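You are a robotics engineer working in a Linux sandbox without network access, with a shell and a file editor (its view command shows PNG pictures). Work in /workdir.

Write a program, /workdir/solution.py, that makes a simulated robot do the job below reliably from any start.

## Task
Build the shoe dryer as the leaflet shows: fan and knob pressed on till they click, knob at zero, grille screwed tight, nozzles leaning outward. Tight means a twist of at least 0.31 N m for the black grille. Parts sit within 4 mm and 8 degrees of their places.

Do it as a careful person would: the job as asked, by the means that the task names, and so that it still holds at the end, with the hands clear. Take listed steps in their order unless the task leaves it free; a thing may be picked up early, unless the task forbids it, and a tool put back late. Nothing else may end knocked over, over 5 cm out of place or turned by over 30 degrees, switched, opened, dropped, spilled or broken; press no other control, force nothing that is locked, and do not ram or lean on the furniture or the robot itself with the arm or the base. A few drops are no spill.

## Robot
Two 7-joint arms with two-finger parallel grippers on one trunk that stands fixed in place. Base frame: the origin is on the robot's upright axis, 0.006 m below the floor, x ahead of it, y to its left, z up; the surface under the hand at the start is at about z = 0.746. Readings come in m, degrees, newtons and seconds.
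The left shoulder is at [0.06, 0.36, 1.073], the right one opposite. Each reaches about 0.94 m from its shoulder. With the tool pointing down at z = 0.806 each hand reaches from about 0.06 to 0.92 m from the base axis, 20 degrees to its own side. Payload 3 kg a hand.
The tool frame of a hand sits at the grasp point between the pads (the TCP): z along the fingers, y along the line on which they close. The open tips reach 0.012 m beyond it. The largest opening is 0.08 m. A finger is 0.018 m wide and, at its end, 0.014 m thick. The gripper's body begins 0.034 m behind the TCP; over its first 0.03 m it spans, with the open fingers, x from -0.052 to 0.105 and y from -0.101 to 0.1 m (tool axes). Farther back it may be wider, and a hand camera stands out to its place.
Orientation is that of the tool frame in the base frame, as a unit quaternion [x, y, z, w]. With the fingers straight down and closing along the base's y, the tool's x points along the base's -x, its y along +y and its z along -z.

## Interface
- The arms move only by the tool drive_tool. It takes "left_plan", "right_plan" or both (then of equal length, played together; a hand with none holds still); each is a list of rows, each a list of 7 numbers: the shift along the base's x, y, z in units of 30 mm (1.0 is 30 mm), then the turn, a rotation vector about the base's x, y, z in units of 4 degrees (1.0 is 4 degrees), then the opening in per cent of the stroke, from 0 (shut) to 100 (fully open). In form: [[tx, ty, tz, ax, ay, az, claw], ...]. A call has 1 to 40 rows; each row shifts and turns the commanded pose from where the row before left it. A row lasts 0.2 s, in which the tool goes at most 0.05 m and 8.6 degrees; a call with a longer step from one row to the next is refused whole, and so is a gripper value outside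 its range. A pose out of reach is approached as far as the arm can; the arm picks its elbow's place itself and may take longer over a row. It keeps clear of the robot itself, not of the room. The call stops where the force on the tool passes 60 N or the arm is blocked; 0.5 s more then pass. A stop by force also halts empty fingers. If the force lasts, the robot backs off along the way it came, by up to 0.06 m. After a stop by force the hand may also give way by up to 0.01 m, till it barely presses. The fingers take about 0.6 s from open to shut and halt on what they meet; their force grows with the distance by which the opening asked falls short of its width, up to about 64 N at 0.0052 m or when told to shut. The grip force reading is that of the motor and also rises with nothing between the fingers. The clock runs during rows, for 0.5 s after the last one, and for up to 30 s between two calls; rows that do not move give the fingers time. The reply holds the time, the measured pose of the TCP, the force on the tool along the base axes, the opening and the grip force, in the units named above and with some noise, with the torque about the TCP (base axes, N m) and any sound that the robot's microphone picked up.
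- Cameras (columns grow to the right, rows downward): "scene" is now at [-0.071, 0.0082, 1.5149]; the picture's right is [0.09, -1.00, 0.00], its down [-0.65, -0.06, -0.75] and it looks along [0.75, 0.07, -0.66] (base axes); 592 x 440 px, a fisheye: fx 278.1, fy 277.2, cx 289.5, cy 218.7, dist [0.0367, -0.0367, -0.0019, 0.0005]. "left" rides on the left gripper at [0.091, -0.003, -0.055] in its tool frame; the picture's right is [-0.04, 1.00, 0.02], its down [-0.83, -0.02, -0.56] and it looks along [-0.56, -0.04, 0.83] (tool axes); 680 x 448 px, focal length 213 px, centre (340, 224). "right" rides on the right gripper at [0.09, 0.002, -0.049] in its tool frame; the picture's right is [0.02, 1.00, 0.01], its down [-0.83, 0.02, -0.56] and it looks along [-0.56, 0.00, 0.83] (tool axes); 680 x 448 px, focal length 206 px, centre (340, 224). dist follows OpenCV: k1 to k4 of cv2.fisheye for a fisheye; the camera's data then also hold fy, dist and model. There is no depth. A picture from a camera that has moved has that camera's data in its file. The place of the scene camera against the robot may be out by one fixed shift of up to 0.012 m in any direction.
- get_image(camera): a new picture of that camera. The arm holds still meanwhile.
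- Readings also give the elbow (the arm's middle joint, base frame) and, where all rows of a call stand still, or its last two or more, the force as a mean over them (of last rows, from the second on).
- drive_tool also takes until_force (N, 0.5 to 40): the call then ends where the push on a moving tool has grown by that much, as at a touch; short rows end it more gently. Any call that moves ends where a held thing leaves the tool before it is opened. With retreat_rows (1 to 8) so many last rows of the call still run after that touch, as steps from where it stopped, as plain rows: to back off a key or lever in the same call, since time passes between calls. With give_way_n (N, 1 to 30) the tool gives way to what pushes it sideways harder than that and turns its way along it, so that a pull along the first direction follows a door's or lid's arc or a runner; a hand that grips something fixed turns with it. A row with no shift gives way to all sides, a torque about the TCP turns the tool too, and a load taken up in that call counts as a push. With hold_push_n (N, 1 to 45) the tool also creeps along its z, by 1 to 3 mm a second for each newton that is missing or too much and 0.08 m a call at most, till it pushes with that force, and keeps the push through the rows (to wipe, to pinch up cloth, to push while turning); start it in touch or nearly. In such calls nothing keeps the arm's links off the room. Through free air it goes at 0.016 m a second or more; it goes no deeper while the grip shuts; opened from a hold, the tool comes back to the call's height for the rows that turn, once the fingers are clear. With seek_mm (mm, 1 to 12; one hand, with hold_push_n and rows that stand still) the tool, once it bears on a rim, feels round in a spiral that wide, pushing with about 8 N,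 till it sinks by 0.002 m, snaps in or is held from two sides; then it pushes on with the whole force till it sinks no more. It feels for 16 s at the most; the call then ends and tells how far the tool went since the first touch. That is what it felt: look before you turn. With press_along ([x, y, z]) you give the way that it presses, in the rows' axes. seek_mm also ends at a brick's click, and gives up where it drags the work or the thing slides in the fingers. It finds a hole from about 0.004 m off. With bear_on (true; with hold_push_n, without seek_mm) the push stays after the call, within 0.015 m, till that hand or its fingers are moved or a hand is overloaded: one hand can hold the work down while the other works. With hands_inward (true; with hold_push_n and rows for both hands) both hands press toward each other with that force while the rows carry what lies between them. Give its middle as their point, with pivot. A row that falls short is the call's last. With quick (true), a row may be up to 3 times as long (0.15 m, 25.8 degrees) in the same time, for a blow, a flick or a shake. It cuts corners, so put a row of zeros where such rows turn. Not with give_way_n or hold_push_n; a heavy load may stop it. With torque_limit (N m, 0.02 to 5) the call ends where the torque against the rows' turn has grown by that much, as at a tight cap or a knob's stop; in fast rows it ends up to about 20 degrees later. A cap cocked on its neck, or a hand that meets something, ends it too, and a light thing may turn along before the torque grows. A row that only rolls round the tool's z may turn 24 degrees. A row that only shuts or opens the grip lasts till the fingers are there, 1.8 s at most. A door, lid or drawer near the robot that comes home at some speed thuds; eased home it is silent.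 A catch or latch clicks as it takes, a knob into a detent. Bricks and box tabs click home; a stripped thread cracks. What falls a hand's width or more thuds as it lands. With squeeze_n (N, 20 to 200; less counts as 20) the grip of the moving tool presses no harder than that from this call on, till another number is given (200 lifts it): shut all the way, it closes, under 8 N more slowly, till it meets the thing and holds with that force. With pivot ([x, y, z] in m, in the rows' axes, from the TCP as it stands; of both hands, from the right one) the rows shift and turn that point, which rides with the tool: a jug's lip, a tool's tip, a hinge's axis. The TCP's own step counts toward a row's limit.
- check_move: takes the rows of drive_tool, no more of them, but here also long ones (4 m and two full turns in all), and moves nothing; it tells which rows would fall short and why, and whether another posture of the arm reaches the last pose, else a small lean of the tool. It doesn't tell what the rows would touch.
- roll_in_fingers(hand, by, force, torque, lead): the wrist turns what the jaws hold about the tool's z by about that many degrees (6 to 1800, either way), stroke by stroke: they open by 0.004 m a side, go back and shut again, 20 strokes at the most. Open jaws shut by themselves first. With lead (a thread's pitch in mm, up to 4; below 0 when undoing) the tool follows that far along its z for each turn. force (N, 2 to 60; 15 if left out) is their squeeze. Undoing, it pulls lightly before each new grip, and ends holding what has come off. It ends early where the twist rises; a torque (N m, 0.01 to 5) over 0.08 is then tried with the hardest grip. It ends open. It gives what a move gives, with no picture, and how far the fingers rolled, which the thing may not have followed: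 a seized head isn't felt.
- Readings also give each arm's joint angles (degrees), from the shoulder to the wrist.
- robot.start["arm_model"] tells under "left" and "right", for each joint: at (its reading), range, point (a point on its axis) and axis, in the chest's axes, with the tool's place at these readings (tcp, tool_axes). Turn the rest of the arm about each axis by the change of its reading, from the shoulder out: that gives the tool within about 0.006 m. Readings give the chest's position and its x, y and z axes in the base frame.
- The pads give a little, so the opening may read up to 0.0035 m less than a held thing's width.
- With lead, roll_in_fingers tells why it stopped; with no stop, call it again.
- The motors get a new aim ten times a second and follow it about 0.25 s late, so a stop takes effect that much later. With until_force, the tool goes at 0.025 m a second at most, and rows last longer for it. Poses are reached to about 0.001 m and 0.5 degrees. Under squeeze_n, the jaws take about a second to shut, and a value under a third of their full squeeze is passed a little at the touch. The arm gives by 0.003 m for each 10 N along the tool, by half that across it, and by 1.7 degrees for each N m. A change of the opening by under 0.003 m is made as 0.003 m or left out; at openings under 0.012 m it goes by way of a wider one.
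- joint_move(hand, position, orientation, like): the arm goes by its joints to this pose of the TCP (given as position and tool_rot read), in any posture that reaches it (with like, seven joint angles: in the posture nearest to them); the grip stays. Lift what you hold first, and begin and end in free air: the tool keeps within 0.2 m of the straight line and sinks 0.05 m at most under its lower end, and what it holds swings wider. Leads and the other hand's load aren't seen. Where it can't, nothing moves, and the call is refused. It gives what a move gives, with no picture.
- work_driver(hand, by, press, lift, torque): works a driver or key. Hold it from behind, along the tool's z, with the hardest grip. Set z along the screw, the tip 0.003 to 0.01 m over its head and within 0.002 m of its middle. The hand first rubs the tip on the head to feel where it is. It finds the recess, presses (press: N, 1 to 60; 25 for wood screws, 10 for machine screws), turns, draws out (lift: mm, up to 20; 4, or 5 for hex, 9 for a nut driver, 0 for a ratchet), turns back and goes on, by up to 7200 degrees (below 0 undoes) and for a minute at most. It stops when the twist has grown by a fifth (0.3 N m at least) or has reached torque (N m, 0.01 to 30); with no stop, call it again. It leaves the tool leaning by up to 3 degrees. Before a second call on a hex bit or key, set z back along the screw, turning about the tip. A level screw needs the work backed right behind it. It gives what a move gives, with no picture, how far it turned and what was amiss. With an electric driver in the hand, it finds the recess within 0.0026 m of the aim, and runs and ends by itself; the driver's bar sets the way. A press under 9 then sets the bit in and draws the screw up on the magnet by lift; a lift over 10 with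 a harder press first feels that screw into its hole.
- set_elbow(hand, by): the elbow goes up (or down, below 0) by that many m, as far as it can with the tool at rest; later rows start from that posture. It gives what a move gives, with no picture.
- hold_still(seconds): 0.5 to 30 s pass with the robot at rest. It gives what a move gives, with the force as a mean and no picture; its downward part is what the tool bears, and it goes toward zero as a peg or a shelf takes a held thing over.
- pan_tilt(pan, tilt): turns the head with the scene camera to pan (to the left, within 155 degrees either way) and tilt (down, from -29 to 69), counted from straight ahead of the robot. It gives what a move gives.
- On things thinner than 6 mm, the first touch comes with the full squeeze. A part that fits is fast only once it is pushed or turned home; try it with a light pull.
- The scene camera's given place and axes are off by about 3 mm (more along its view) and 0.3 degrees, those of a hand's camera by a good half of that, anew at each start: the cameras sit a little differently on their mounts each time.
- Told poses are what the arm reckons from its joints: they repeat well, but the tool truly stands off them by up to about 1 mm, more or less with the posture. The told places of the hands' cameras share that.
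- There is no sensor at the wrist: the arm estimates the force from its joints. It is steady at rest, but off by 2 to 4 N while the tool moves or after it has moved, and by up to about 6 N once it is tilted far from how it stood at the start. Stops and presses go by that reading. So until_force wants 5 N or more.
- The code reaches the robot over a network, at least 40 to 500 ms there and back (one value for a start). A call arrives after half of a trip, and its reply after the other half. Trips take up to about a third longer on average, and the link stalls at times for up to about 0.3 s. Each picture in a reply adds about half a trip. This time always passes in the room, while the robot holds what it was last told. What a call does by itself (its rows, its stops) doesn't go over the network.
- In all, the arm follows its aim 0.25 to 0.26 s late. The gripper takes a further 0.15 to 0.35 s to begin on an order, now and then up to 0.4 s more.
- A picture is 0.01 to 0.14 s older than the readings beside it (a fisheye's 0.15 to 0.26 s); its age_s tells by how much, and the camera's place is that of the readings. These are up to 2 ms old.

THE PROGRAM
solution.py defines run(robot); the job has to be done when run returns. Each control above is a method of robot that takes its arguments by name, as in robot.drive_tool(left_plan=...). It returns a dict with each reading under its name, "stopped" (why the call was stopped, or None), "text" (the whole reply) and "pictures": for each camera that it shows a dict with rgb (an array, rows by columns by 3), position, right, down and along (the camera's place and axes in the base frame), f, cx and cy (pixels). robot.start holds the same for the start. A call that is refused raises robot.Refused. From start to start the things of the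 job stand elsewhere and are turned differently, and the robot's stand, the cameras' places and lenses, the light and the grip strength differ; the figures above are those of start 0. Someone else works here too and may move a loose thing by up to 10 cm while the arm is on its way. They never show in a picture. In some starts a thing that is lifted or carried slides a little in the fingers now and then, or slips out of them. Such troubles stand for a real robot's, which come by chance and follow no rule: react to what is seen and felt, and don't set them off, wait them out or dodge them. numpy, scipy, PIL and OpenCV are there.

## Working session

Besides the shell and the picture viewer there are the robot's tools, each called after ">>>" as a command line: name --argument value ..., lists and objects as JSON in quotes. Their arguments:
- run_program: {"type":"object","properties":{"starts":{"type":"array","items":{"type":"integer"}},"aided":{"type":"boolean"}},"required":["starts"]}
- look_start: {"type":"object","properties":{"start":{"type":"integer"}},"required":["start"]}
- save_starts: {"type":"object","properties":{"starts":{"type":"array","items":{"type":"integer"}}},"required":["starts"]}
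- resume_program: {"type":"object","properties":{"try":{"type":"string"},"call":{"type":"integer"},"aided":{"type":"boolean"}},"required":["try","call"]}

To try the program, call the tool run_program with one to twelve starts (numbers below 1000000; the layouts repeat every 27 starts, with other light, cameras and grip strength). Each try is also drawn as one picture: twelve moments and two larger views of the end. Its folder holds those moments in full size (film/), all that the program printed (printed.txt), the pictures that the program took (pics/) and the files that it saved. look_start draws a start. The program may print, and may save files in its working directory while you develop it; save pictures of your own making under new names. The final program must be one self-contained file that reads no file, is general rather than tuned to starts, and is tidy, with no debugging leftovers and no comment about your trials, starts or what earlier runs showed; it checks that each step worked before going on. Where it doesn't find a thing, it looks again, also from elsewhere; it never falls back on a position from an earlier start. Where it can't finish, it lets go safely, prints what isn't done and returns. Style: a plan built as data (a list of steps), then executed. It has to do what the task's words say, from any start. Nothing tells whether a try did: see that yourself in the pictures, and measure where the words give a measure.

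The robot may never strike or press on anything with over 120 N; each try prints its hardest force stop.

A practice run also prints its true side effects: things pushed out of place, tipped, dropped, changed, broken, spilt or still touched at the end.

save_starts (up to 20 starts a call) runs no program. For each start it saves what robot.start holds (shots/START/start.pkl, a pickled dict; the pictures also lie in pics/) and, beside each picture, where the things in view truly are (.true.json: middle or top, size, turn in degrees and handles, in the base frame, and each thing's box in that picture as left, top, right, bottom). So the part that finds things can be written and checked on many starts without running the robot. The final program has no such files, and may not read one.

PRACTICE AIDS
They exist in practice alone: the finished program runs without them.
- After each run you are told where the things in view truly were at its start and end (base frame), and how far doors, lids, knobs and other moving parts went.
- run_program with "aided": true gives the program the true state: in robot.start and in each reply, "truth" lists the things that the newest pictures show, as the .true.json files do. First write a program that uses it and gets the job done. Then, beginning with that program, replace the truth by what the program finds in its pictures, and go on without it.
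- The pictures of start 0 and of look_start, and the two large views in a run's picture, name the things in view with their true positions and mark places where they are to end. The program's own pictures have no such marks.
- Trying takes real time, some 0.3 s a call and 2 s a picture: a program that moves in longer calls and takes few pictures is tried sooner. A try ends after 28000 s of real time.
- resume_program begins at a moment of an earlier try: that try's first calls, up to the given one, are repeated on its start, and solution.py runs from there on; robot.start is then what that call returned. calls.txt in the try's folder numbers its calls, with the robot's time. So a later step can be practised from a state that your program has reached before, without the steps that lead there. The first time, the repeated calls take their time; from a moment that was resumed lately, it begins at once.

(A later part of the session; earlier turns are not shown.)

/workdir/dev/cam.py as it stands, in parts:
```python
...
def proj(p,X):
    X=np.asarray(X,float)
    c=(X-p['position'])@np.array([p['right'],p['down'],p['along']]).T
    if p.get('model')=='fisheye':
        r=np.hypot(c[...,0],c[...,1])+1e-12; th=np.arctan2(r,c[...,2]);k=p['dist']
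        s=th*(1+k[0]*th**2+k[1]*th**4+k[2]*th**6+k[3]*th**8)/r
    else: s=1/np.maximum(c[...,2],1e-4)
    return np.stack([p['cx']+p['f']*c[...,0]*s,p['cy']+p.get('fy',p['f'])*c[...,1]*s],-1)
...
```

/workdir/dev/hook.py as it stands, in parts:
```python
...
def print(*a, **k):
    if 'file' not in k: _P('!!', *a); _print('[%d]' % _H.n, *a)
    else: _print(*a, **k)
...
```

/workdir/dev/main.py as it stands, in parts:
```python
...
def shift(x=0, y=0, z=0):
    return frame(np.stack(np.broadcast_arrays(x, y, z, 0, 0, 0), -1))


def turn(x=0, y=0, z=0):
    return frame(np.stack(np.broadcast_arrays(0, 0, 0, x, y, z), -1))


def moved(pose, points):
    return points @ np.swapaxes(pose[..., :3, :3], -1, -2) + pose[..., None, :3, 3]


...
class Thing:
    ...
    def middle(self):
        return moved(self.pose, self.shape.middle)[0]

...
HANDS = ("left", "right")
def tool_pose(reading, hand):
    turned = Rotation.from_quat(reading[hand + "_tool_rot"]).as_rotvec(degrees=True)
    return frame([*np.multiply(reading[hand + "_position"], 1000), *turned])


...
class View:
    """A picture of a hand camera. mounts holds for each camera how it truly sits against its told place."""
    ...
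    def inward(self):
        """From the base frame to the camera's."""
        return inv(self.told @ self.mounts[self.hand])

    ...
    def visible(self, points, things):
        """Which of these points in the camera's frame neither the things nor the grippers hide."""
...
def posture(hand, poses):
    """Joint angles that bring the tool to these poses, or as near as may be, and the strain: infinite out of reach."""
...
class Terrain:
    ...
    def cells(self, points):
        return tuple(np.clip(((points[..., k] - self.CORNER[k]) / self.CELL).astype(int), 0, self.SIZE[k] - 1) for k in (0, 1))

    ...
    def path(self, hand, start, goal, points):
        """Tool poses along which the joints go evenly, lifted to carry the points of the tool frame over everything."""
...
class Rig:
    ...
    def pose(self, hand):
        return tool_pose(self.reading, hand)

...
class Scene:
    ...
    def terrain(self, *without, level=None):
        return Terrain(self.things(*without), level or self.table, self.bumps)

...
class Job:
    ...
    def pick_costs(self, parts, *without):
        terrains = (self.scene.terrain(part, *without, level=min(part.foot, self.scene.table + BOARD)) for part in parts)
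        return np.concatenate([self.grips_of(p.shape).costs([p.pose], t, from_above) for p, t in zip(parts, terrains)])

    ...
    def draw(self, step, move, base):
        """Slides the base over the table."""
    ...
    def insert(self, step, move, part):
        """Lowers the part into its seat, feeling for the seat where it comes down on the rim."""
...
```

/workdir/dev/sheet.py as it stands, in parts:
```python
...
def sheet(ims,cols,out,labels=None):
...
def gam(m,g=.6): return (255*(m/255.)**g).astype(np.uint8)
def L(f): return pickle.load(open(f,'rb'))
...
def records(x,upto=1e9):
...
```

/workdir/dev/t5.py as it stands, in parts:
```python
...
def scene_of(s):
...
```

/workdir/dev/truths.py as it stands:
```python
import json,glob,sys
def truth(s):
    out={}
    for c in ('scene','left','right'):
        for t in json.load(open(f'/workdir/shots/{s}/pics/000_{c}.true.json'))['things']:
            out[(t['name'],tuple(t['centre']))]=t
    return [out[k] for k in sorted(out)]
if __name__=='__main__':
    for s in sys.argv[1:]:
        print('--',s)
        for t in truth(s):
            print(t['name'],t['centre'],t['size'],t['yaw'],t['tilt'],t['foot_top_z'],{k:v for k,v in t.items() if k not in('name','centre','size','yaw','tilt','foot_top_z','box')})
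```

```bash
cd /workdir/dev && cat sheet.py | head -30; cat > /tmp/a.py <<'E'
import sys; sys.path.insert(0,'/workdir/dev')
from rp import *
np.set_printoptions(precision=0)
R=records('019_0')
for n in (262,265,266,267,268,269,270):
    name,k,o,st=R[n]
    T=tool_pose(st,'right')
    print(n,name,np.array(st['right_joint angles']),np.array(st['right_elbow'])*1000,T[:3,3],T[:3,2]*100,posture('right',T))
print(np.array(R[267][1]['like'])); print(R[267][2]['text'][-600:])
for run in ('019_0','019_19','019_26'):
    R=records(run)
    for h in HANDS:
        J=np.array([R[n][3][h+'_joint angles'] for n in sorted(R) if n<262 or run!='019_0']); E=np.array([R[n][3][h+'_elbow'] for n in sorted(R) if n<262 or run!='019_0'])*1000
        print(run,h,J.min(0),J.max(0),E.min(0),E.max(0))
R=records('019_0'); last=None
for n in range(0,45):
    st=R[n][3]; J=np.array(st['left_joint angles'])
    if last is None or abs(J-last).max()>8: print(n,J,np.array(st['left_elbow'])*1000,tool_pose(st,'left')[:3,3],posture('left',tool_pose(st,'left'))[0]); last=J
E
python /tmp/a.py
```

```text
import sys,pickle,numpy as np,cv2
def sheet(ims,cols,out,labels=None):
    h=max(i.shape[0] for i in ims); w=max(i.shape[1] for i in ims)
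    rows=(len(ims)+cols-1)//cols
    W=np.zeros((rows*h,cols*w,3),np.uint8)
    for k,m in enumerate(ims):
        if m.ndim==2: m=np.dstack([m]*3)
        y,x=k//cols*h,k%cols*w
        W[y:y+m.shape[0],x:x+m.shape[1]]=m
        if labels: cv2.putText(W,str(labels[k]),(x+3,y+14),0,.5,(255,255,0),1)
    cv2.imwrite('/workdir/view/'+out+'.png',W[...,::-1])
def up(m,s): return cv2.resize(m,None,fx=s,fy=s,interpolation=cv2.INTER_CUBIC)
def gam(m,g=.6): return (255*(m/255.)**g).astype(np.uint8)
def L(f): return pickle.load(open(f,'rb'))
def rundir(x):
    import glob
    return sorted(glob.glob('/workdir/runs/'+x.replace('_','_start')))[-1]
def records(x,upto=1e9):
    f=open(rundir(x)+'/rec.pkl','rb'); out={}; state={}
    while 1:
        try: n,name,k,o=pickle.load(f)
        except Exception: break
        if n>upto: break
        if isinstance(o,dict): state={**state,**o}
        out[n]=(name,k,o,state)
    return out
262 drive_tool [ 10.  73.  29.  44. -40.  86. -26.] [ 371. -263. 1096.] [ 756. -115.  800.] [-17. -30. -94.] (array([ 23.,  70.,  45., -12.,  81., -33.]), array(1.))
265 get_image [ 10.  72.  29.  44. -39.  87. -26.] [ 371. -264. 1105.] [ 756. -115.  815.] [-17. -29. -94.] (array([ 23.,  68.,  46., -12.,  82., -34.]), array(0.))
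266 drive_tool [-57.  84.  78. 138. -11.  19. -73.] [ 301. -580. 1092.] [493. -11. 950.] [-17.  95. -25.] (array([  21.,   17.,  131.,   91.,   72., -132.]), array(1.))
267 joint_move [-58.  79.  79. 131.   4.  22. -86.] [ 293. -585. 1116.] [566. -57. 956.] [ -6.  97. -23.] (array([  14.,   21.,  124.,   91.,   73., -131.]), array(1.))
268 drive_tool [-57.  80.  79. 132.   4.  19. -86.] [ 299. -579. 1113.] [560. -43. 956.] [ -5.  97. -22.] (array([  16.,   21.,  125.,   93.,   72., -133.]), array(1.))
269 drive_tool [ 74.  78. -21.  35.   2. 147. 100.] [ 177.  -55. 1060.] [303. 108. 874.] [-30. -94. -17.] (array([ 66.,  77.,  35., -11., 147., 108.]), array(inf))
270 drive_tool [ 75.  78. -20.  42.   4. 139. 103.] [ 170.  -53. 1064.] [299. 105. 830.] [-29. -93. -21.] (array([ 66.,  76.,  42.,  -9., 139., 112.]), array(2.))
[  18.    2.    0.  155.  119.   71. -160.]
664, -0.0567, 0.9556]
right_tool_rot: [-0.511, 0.595, 0.495, 0.375]
right_contact_force: [-0.7, 2.6, -1.3]
right_torque: [0.02, -0.27, -0.16]
right_gripper_width: 0.0234
right_gripper_force: 63.5
right_joint angles: [-58.4, 79.4, 78.8, 130.6, 3.8, 21.9, -86.2]
right_elbow: [0.2929, -0.5849, 1.116]
the right forearm leant on something, up to 35 N
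chest position: [0.0, 0.0007, 1.0731]
chest axes: [[1.0, -0.0001, 0.0001], [0.0001, 1.0, -0.0006], [-0.0001, 0.0006, 1.0]]
head pan, tilt: [5.0, 41.0]
stops so far: 2
stopped (right hand): the arm was blocked; the commanded pose is now the measured one
019_0 left [-150.  -74.    5.   53.  -26.   25. -210.] [ 41.  68. 164. 158.  78.  98. 115.] [-138.   79. 1120.] [ 349.  472. 1399.]
019_0 right [-39. -54.  -1.  36. -40.  31. -84.] [ 45.  73.  91. 159.  17.  99. 120.] [-140. -402. 1094.] [ 371. -128. 1398.]
019_19 left [ -78.  -59.   -2.   47.  -61.   -3. -169.] [ 31.  75. 105. 159.  56. 103. 111.] [-140.  153. 1090.] [ 362.  532. 1399.]
019_19 right [ -40.  -54.   -7.   34.  -38.   34. -173.] [ 44.  66.  54. 159.  14.  97. 118.] [-141. -433. 1128.] [ 372. -132. 1392.]
019_26 left [ -49.  -56.  -29.   35.  -66.   32. -160.] [ 39.  71.  58. 159.  26.  99. 115.] [-141.  196. 1106.] [ 384.  466. 1398.]
019_26 right [-58. -61.   2.  46. -46.  23. -77.] [ 27.  75.  62. 159.  28. 100. 117.] [-137. -504. 1096.] [ 367. -167. 1395.]
0 [ 11. -10.   5. 134.   1.  56.  16.] [  85.  347. 1398.] [ 519.  220. 1045.] [-17. -10. 134.   0.  56. -17.]
1 [ 11. -13.   5. 129.   1.  64.  16.] [  67.  351. 1399.] [ 519.  220. 1100.] [-17. -13. 129.   0.  64. -17.]
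3 [ 12. -27.   7. 140.  -1.  55.  19.] [ -13.  364. 1391.] [ 480.  220. 1130.] [-20. -27. 140.   5.  55. -22.]
9 [ 11.  15.  20. 114. -24.  57. 114.] [ 207.  303. 1359.] [584. 101. 979.] [ -30.   14.  115.   18.   56. -111.]
12 [  5.  51.  31.  61. -19.  98.  12.] [ 346.  292. 1216.] [676.  94. 955.] [-23.  47.  62.  -1.  96.  -3.]
14 [-42.  23.  63. 120. -26.  52. -89.] [ 227.  413. 1348.] [605. 186. 966.] [-18.  11. 121.  -0.  48. 108.]
16 [-75.  18.  60. 112.  -4.  61. -98.] [ 165.  472. 1361.] [ 620.  517. 1030.] [ 19.  10. 112. -13.  62. 110.]
18 [-71. -20.  59. 141.  34.  39. -35.] [ 103.  270. 1384.] [ 550.  456. 1025.] [ 12. -11. 143.  -6.  33.  15.]
20 [-124.  -29.  107.  110.   31.   65.   30.] [ 223.  262. 1338.] [ 645.  457. 1027.] [  9.  10. 112.  -0.  58. -50.]
22 [-33. -63.  34. 157.  31.  83. -21.] [-124.  183. 1277.] [ 340.  310. 1093.] [-10. -52. 159.  -0.  72. -10.]
38 [-106.  -55.  136.   77.   39.   64.  -36.] [ 194.   93. 1205.] [ 585. -151.  883.] [-44.  45.  79.   0.  56.  18.]
44 [-108.  -64.  140.   75.   44.   56.  -38.] [ 206.   79. 1153.] [ 585. -151.  782.] [-44.  55.  77.   0.  48.  18.]
```

```bash
cd /workdir/dev && cat util.py cam.py | head -60; ls ../shots | head -40 | tr '\n' ' '
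```

```text
import os; os.environ['OMP_NUM_THREADS']='1'; os.environ['OPENBLAS_NUM_THREADS']='1'
import sys,glob,time,pickle
from main import *
from sheet import sheet,L,gam,up
from truths import truth
np.set_printoptions(suppress=True,linewidth=170,precision=2)
def load(f,mounts):
    p=L(f); v=View(f.split('_')[-1][:-4],p,p['state'],mounts); v.truth=p['truth']; v.name=f.split('/')[-1][:-4]; return v
def draw(v,things,z=1,crop=None,size=300,others=None):
    lo=np.zeros(2,int); m=gam(v.rgb,.7)
    if crop is not None:
        uv=v.pixel(moved(v.inward@crop.pose,crop.shape.corners)); lo=np.clip(uv.min(0)-12,0,[650,420]).astype(int); hi=np.clip(uv.max(0)+12,lo+20,[680,448]).astype(int)
        m=m[lo[1]:hi[1],lo[0]:hi[0]]; z=size/max(hi-lo)
    m=cv2.resize(m,None,fx=z,fy=z,interpolation=cv2.INTER_CUBIC)
    for t in things:
        o=Outline(t,v,[x for x in (others or things) if x is not t],0)
        for q in (v.pixel(o.points)-lo+.5)*z-.5: cv2.circle(m,tuple(np.round(q).astype(int).tolist()),0 if z<2.5 else 1,(255,0,0),-1)
    return m
def tname(n):
    return {'long duct':'long white','short duct':'short black','nozzle':'teal nozzle'}.get(n,n)
def err(t,T):
    c=[x for x in T if tname(t.shape.name) in x['name']]
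    if not c: return 'no truth'
    x=min(c,key=lambda x:norm(np.array(x['centre'])*1000-t.middle))
    yaw=np.degrees(np.arctan2(t.pose[1,0],t.pose[0,0])); per={'fan':30,'filter':1e-3,'cartridge':1e-3,'grille':180,'long duct':180,'short duct':180}.get(t.shape.name,360)
    return t.middle-np.array(x['centre'])*1000,round((yaw-x['yaw']+per/2)%per-per/2,1),round(float(angle(t.pose[:3,2],np.array([0,0,1]))),1),x['tilt']
import numpy as np, cv2, pickle
def ray(p,uv):
    uv=np.atleast_2d(np.array(uv,float))
    x=(uv[:,0]-p['cx'])/p['f']; y=(uv[:,1]-p['cy'])/p.get('fy',p['f'])
    if p.get('model')=='fisheye':
        r=np.hypot(x,y)+1e-12; th=r.copy(); k=p['dist']
        for _ in range(10): th=r/(1+k[0]*th**2+k[1]*th**4+k[2]*th**6+k[3]*th**8)
        d=np.stack([x/r*np.sin(th),y/r*np.sin(th),np.cos(th)],1)
    else: d=np.stack([x,y,np.ones_like(x)],1)
    d=d@np.array([p['right'],p['down'],p['along']])
    return d/np.linalg.norm(d,axis=1,keepdims=True)
def tri(obs):
    A=np.zeros((3,3));b=np.zeros(3)
    for p,uv in obs:
        d=ray(p,uv)[0]; M=np.eye(3)-np.outer(d,d); A+=M; b+=M@p['position']
    return np.linalg.solve(A,b)
def proj(p,X):
    X=np.asarray(X,float)
    c=(X-p['position'])@np.array([p['right'],p['down'],p['along']]).T
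    if p.get('model')=='fisheye':
        r=np.hypot(c[...,0],c[...,1])+1e-12; th=np.arctan2(r,c[...,2]);k=p['dist']
        s=th*(1+k[0]*th**2+k[1]*th**4+k[2]*th**6+k[3]*th**8)/r
    else: s=1/np.maximum(c[...,2],1e-4)
    return np.stack([p['cx']+p['f']*c[...,0]*s,p['cy']+p.get('fy',p['f'])*c[...,1]*s],-1)
def onz(p,uv,z):
    d=ray(p,uv); return p['position']+d*((z-p['position'][2])/d[:,2:])
0 1 10 11 12 13 14 15 16 17 18 19 2 20 21 22 23 24 25 26 27 28 29 3 30 31 4 5 54 55 6 7 8 9 
```

```bash
cd /workdir/dev && cat > /tmp/a.py <<'E'
import sys; sys.path.insert(0,'/workdir/dev')
from util import *
import cam
ims=[];lab=[]
for s in range(27):
    S=L(f'../shots/{s}/start.pkl'); p=S['pictures']['scene']; T=truth(s); B=[t for t in T if 'base' in t['name']][0]
    c=np.array(B['centre']); z=B['foot_top_z'][0]; yaw=(B['yaw']+45)%90-45
    u,v=np.meshgrid(np.arange(300),np.arange(150)); k=.006
    X=np.stack([(60-v)*k,(150-u)*k,0*u],-1)@turn(z=yaw)[:3,:3].T+(c[0],c[1],z)
    m=gam(cv2.remap(np.asarray(p['rgb']),cam.proj(p,X).astype(np.float32),None,cv2.INTER_LINEAR),.6).copy()
    for d in (.2,.3): cv2.line(m,(100,int(60+d/k)),(200,int(60+d/k)),(0,255,0),1)
    cv2.line(m,(int(150+.67/k),60),(int(150+.67/k),120),(255,0,0),1)
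    ims.append(m); lab.append('%d %.0f %.0f %.0f'%(s,c[0]*1e3,c[1]*1e3,yaw))
sheet(ims,5,'a',lab)
E
python /tmp/a.py
```

```text
(no output)
```

View /workdir/view/a.png

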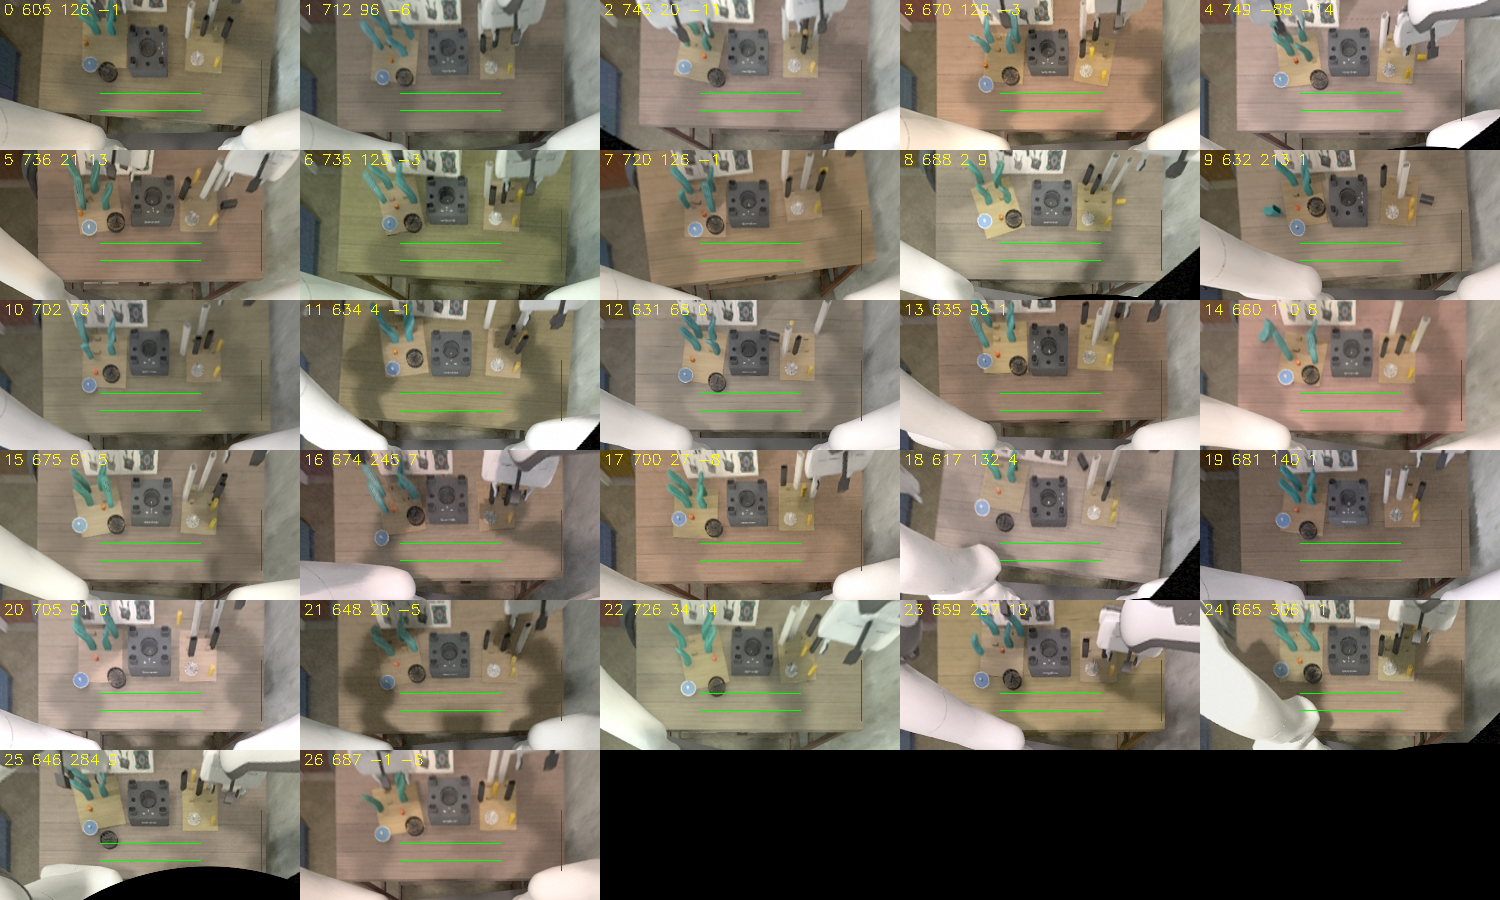

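```bash
cd /workdir/dev && cat > /tmp/a.py <<'E'
import sys; sys.path.insert(0,'/workdir/dev')
from t5 import *
np.set_printoptions(precision=1)
ims=[];lab=[]
for s,kind in ((1,'nozzle'),(2,'nozzle'),(3,'nozzle'),(4,'nozzle'),(6,'nozzle'),(24,'nozzle'),(7,'cartridge'),(23,'cartridge'),(23,'long duct'),(18,'short duct')):
    j=scene_of(s); sc=j.scene
    early={'nozzle':('fan','filter','grille','knob','cartridge','long duct'),'cartridge':('fan','filter','grille','knob'),'long duct':('fan','filter','grille','knob','cartridge'),'short duct':('fan','filter','grille','knob','cartridge','long duct')}[kind]
    sc.loose=[t for t in sc.loose if t.shape.name not in early]
    P=[t for t in sc.loose if t.shape.name==kind]
    print(s,kind,[(p.middle.round(),round(p.foot-sc.table),round(np.degrees(np.arctan2(p.pose[1,0],p.pose[0,0]))),j.pick_costs([p]).min().round(1),j.pick_costs([p],*sc.loose).min().round(1)) for p in P])
    m=sc.terrain().maps[2]; m=np.clip((m-sc.table)*1.2+(m>sc.table+1)*80,0,255).astype(np.uint8); c=sc.terrain().cells(np.mean([p.middle for p in P],0))
    ims.append(m[c[0]-110:c[0]+110,c[1]-110:c[1]+110][::-1,::-1].copy()); lab.append(f'{s} {kind}')
sheet(ims,5,'a',lab)
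E
python /tmp/a.py | sed 's/array//g; s/np.float64//g'
```

```text
1 nozzle [(([754., 371., 794.]), 7, 102, (0.2), (0.2)), (([824., 502., 794.]), 7, 38, (0.4), (0.1)), (([845., 313., 794.]), 7, 151, (0.1), (0.1)), (([893., 447., 795.]), 8, 79, (inf), (inf))]
2 nozzle [(([840., 239., 798.]), 7, -114, (0.2), (0.2)), (([883., 368., 798.]), 7, 163, (0.1), (0.1)), (([909., 209., 798.]), 7, -113, (inf), (inf)), (([953., 311., 798.]), 7, 67, (inf), (inf))]
3 nozzle [(([720., 338., 793.]), 7, -97, (0.2), (0.2)), (([727., 498., 793.]), 7, 146, (0.1), (0.1)), (([793., 456., 793.]), 7, -76, (0.2), (0.2)), (([796., 303., 793.]), 7, -25, (0.0), (0.0))]
4 nozzle [(([798., 154., 791.]), 7, 124, (0.1), (0.1)), (([862., 251., 791.]), 7, 82, (inf), (inf)), (([921., 133., 791.]), 7, -98, (inf), (inf)), (([935., 241., 791.]), 7, 82, (inf), (inf))]
6 nozzle [(([776., 337., 806.]), 7, 84, (0.2), (0.2)), (([798., 509., 806.]), 7, 35, (2.7), (0.0)), (([863., 474., 806.]), 7, 99, (inf), (inf)), (([880., 370., 806.]), 7, -81, (inf), (inf))]
24 nozzle [(([642., 650., 808.]), 9, 100, (0.3), (0.1)), (([670., 524., 808.]), 9, 89, (inf), (0.1)), (([718., 708., 808.]), 9, 178, (0.1), (0.1)), (([733., 552., 808.]), 9, -80, (2.3), (0.2))]
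7 cartridge [(([ 702., -262.,  773.]), 7, -84, (0.0), (0.0)), (([ 935., -310.,  754.]), 0, 7, (inf), (inf))]
23 cartridge [(([625., -64., 782.]), 9, -80, (0.0), (0.0)), (([ 817., -109.,  762.]), 0, -177, (inf), (0.4))]
23 long duct [(([ 799., -167.,  768.]), 5, -168, (0.2), (0.2)), (([ 859., -165.,  768.]), 5, 177, (inf), (1.2))]
18 short duct [(([ 690., -184.,  787.]), 7, -177, (0.0), (0.0)), (([886., -49., 755.]), 0, 121, (inf), (inf))]
```

```bash
cd /workdir/dev && cat > /tmp/a.py <<'E'
import sys; sys.path.insert(0,'/workdir/dev')
from t5 import *
np.set_printoptions(precision=1)
r=np.arange(700,1000,2.)
for z in (755,820):
  for lean in (0,20,30,40,50,60,70):
    P=shift(60+r,-360,z)@turn(y=180-lean); q,c=posture('right',P); k=np.flatnonzero(c<np.inf).max(); print(z,lean,r[k],q[k],c[k].round(1),P[k,:3,0])
print([(j['range']) for j in L('../shots/0/start.pkl')['arm_model']['right']['joints']] if 'joints' in L('../shots/0/start.pkl')['arm_model']['right'] else L('../shots/0/start.pkl')['arm_model']['right'].keys())
for s in (7,18,23):
    for t in truth(s):
        if t['tilt']>20: print(s,{k:v for k,v in t.items() if k in('name','centre','size','yaw','tilt','foot_top_z')})
E
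python /tmp/a.py | sed 's/array//g; s/np.float64//g'; cat t3.py; ls ../runs | tr '\n' ' '
```

```text
755 0 796.0 [ 0.  78.8 36.7  0.  64.4  0. ] 1.2 [-1.  0. -0.]
755 20 852.0 [ 0.  81.  39.1  0.  39.9  0. ] 1.1 [-0.9  0.  -0.3]
755 30 872.0 [ 0.  84.1 37.9  0.  28.   0. ] 1.6 [-0.9  0.  -0.5]
755 40 884.0 [ 0.  87.7 36.4  0.  16.   0. ] 2.6 [-0.8  0.  -0.6]
from util import *
from collections import Counter
def go(s):
    out=[]; P=lambda *a: out.append(' '.join(map(str,a)))
    M={h:np.eye(4) for h in HANDS}; V=[load(f,M) for f in sorted(glob.glob(f'../runs/012_start{s}/[A-O]_*.pkl'))]
    T=[t for v in V for t in v.truth]; t0=time.time()
    O=[v for v in V if v.name[0]=='O']
    c=sightings(Shape('base',.96),O,[],((350,1000),(-500,600)),(740,))
    r=[recognise(g,O,[],np.array([8,8,6,.1,.1,8])) for g in c[:3]]
    q,base=max(r,key=lambda x:x[0]); P('==',s,np.round([x[0] for x in r],2),err(base,T),round(time.time()-t0,1))
    base=calibrate(base,O,[])
    base=calibrate(base,V,[]); P('cal',err(base,T),round(base.shape.scale,4),[t['size'][0]/.24 for t in T if 'base' in t['name']][0],*[way(np.eye(4),M[h]) for h in HANDS],round(time.time()-t0,1))
    P(''); known=[base]; x,y,z=base.pose[:3,3]
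    need=Counter(st.kind for st in PLAN); need['leaflet']=1
    for k in KINDS:
        sh=Shape(k,1 if k=='leaflet' else base.shape.scale)
        for i in range(need[k]+(k not in('base','leaflet'))):
            t0=time.time()
            W=O if k=='leaflet' else V; c=sightings(sh,W,known,((x-350,x+450),(y-650,y+650)),(z,) if k=='leaflet' else (z,z+8)); t1=time.time()
            r=[recognise(g,W,known,np.array([20,20,3,.3,.3,6] if k=='leaflet' else [3,3,3,4,4,10])) for g in c[:3]]
            if i>=need[k]:
                if r: out[-1]+=' (%.2f)'%max(x[0] for x in r)
                continue
            if not r: P(k,'NONE'); continue
            q,t=max(r,key=lambda x:x[0]); known.append(t)
            e=err(t,T) if k!='leaflet' else (0,0,0,0)
            if norm(e[0])>2.5 or abs(e[2]-e[3])>3 or (abs(e[1])>4 and e[3]<45): P('   !!',k,np.round([x[0] for x in r],2),*e,'\n')
            else: out[-1]+=f' {k[:4]} {q:.2f}'
    pickle.dump((M,[(t.shape.name,t.shape.scale,t.pose) for t in known]),open(f'/tmp/k{s}.pkl','wb'))
    return '\n'.join(out),[draw(v,known) for v in V if v.name in('O_left',)]
if __name__=='__main__':
    from multiprocessing import Pool
    R=Pool(2).map(go,list(map(int,sys.argv[1:])))
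    for t,_ in R: print(t)
    sheet(sum([r[1] for r in R],[]),3,'a')
002_start1 004_start0 005_start0 006_start9 007_start19 008_start21 009_start21 010_start21 011_start21 012_start12 012_start16 012_start2 012_start23 012_start24 012_start4 012_start5 012_start8 012_start9 013_start10 014_start10 014_start19 015_start10 015_start19 015_start26 016_start10 017_start10 018_start10 019_start0 019_start19 019_start26 Traceback (most recent call last):
  File "/tmp/a.py", line 7, in <module>
    P=shift(60+r,-360,z)@turn(y=180-lean); q,c=posture('right',P); k=np.flatnonzero(c<np.inf).max(); print(z,lean,r[k],q[k],c[k].round(1),P[k,:3,0])
                                                                     ~~~~~~~~~~~~~~~~~~~~~~~~~~~~^^
    return umr_maximum(a, axis, None, out, keepdims, initial, where)
ValueError: zero-size array to reduction operation maximum which has no identity
```

```bash
cd /workdir/dev && cat > /tmp/a.py <<'E'
import sys; sys.path.insert(0,'/workdir/dev')
from t5 import *
np.set_printoptions(precision=1)
A=L('../shots/0/start.pkl')['arm_model']
for h in HANDS: print([j['range'] for j in A[h]['joints']] if 'joints' in A[h] else A[h].keys())
ims=[];lab=[]
for s in range(27):
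    T=truth(s); S=L(f'../shots/{s}/start.pkl'); j=scene_of(s)
    for t in T:
        if t['tilt']>20:
            print(s,*[v for k,v in t.items() if k in('name','centre','yaw','tilt')])
            th=min(j.scene.loose,key=lambda x:norm(x.middle-np.array(t['centre'])*1000))
            V=[View(h,S['pictures'][h],S,j.rig.mounts) for h in HANDS]
            v=max(V,key=lambda v:v.visible(moved(v.inward@th.pose,th.shape.core),[]).mean()/norm(v.told[:3,3]-th.middle))
            ims.append(draw(v,[th],crop=th,size=180,pad=20)); lab.append(s)
sheet(ims,8,'a',lab)
E
python /tmp/a.py | sed 's/array//g; s/np.float64//g'
```

```text
dict_keys(['at', 'range', 'point', 'axis', 'slides', 'tcp', 'tool_axes'])
dict_keys(['at', 'range', 'point', 'axis', 'slides', 'tcp', 'tool_axes'])
4 yellow charcoal cartridge [0.644, -0.491, 0.746] 161.0 90Traceback (most recent call last):
  File "/tmp/a.py", line 15, in <module>
    ims.append(draw(v,[th],crop=th,size=180,pad=20)); lab.append(s)
               ~~~~^^^^^^^^^^^^^^^^^^^^^^^^^^^^^^^^
TypeError: draw() got an unexpected keyword argument 'pad'
```

```bash
cd /workdir/dev && sed -i 's/,pad=20//; s/^for h in HANDS: print.*/for h in HANDS: print(A[h]["range"])/' /tmp/a.py && python /tmp/a.py | sed 's/array//g; s/np.float64//g'
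```

```text
[[-164.0, 164.0], [-99.0, 99.0], [-164.0, 164.0], [6.0, 174.0], [-164.0, 164.0], [-33.0, 179.0], [-209.0, 119.0]]
[[-164.0, 164.0], [-99.0, 99.0], [-164.0, 164.0], [6.0, 174.0], [-164.0, 164.0], [-33.0, 179.0], [-209.0, 119.0]]
4 yellow charcoal cartridge [0.644, -0.491, 0.746] 161.0 90
5 short black duct [0.85, -0.418, 0.754] 21.0 90
7 yellow charcoal cartridge [0.935, -0.31, 0.754] 7.0 90
8 yellow charcoal cartridge [0.788, -0.401, 0.749] 10.0 90
9 short black duct [0.679, -0.233, 0.763] 167.0 90
9 teal nozzle [0.587, 0.657, 0.766] 82.0 131
12 short black duct [0.751, -0.068, 0.758] 165.0 90
13 short black duct [0.908, -0.302, 0.757] 76.0 90
14 teal nozzle [0.736, 0.621, 0.762] 147.0 131
17 short black duct [0.858, -0.379, 0.753] -107.0 90
18 short black duct [0.886, -0.049, 0.755] 121.0 90
21 long white duct [0.865, -0.38, 0.746] -106.0 90
23 long white duct [0.799, -0.167, 0.768] -168.0 90
23 long white duct [0.859, -0.165, 0.768] 177.0 90
23 yellow charcoal cartridge [0.817, -0.109, 0.762] -177.0 90
24 long white duct [0.858, 0.238, 0.768] 5.0 90
25 long white duct [0.832, -0.186, 0.744] -179.0 90
```

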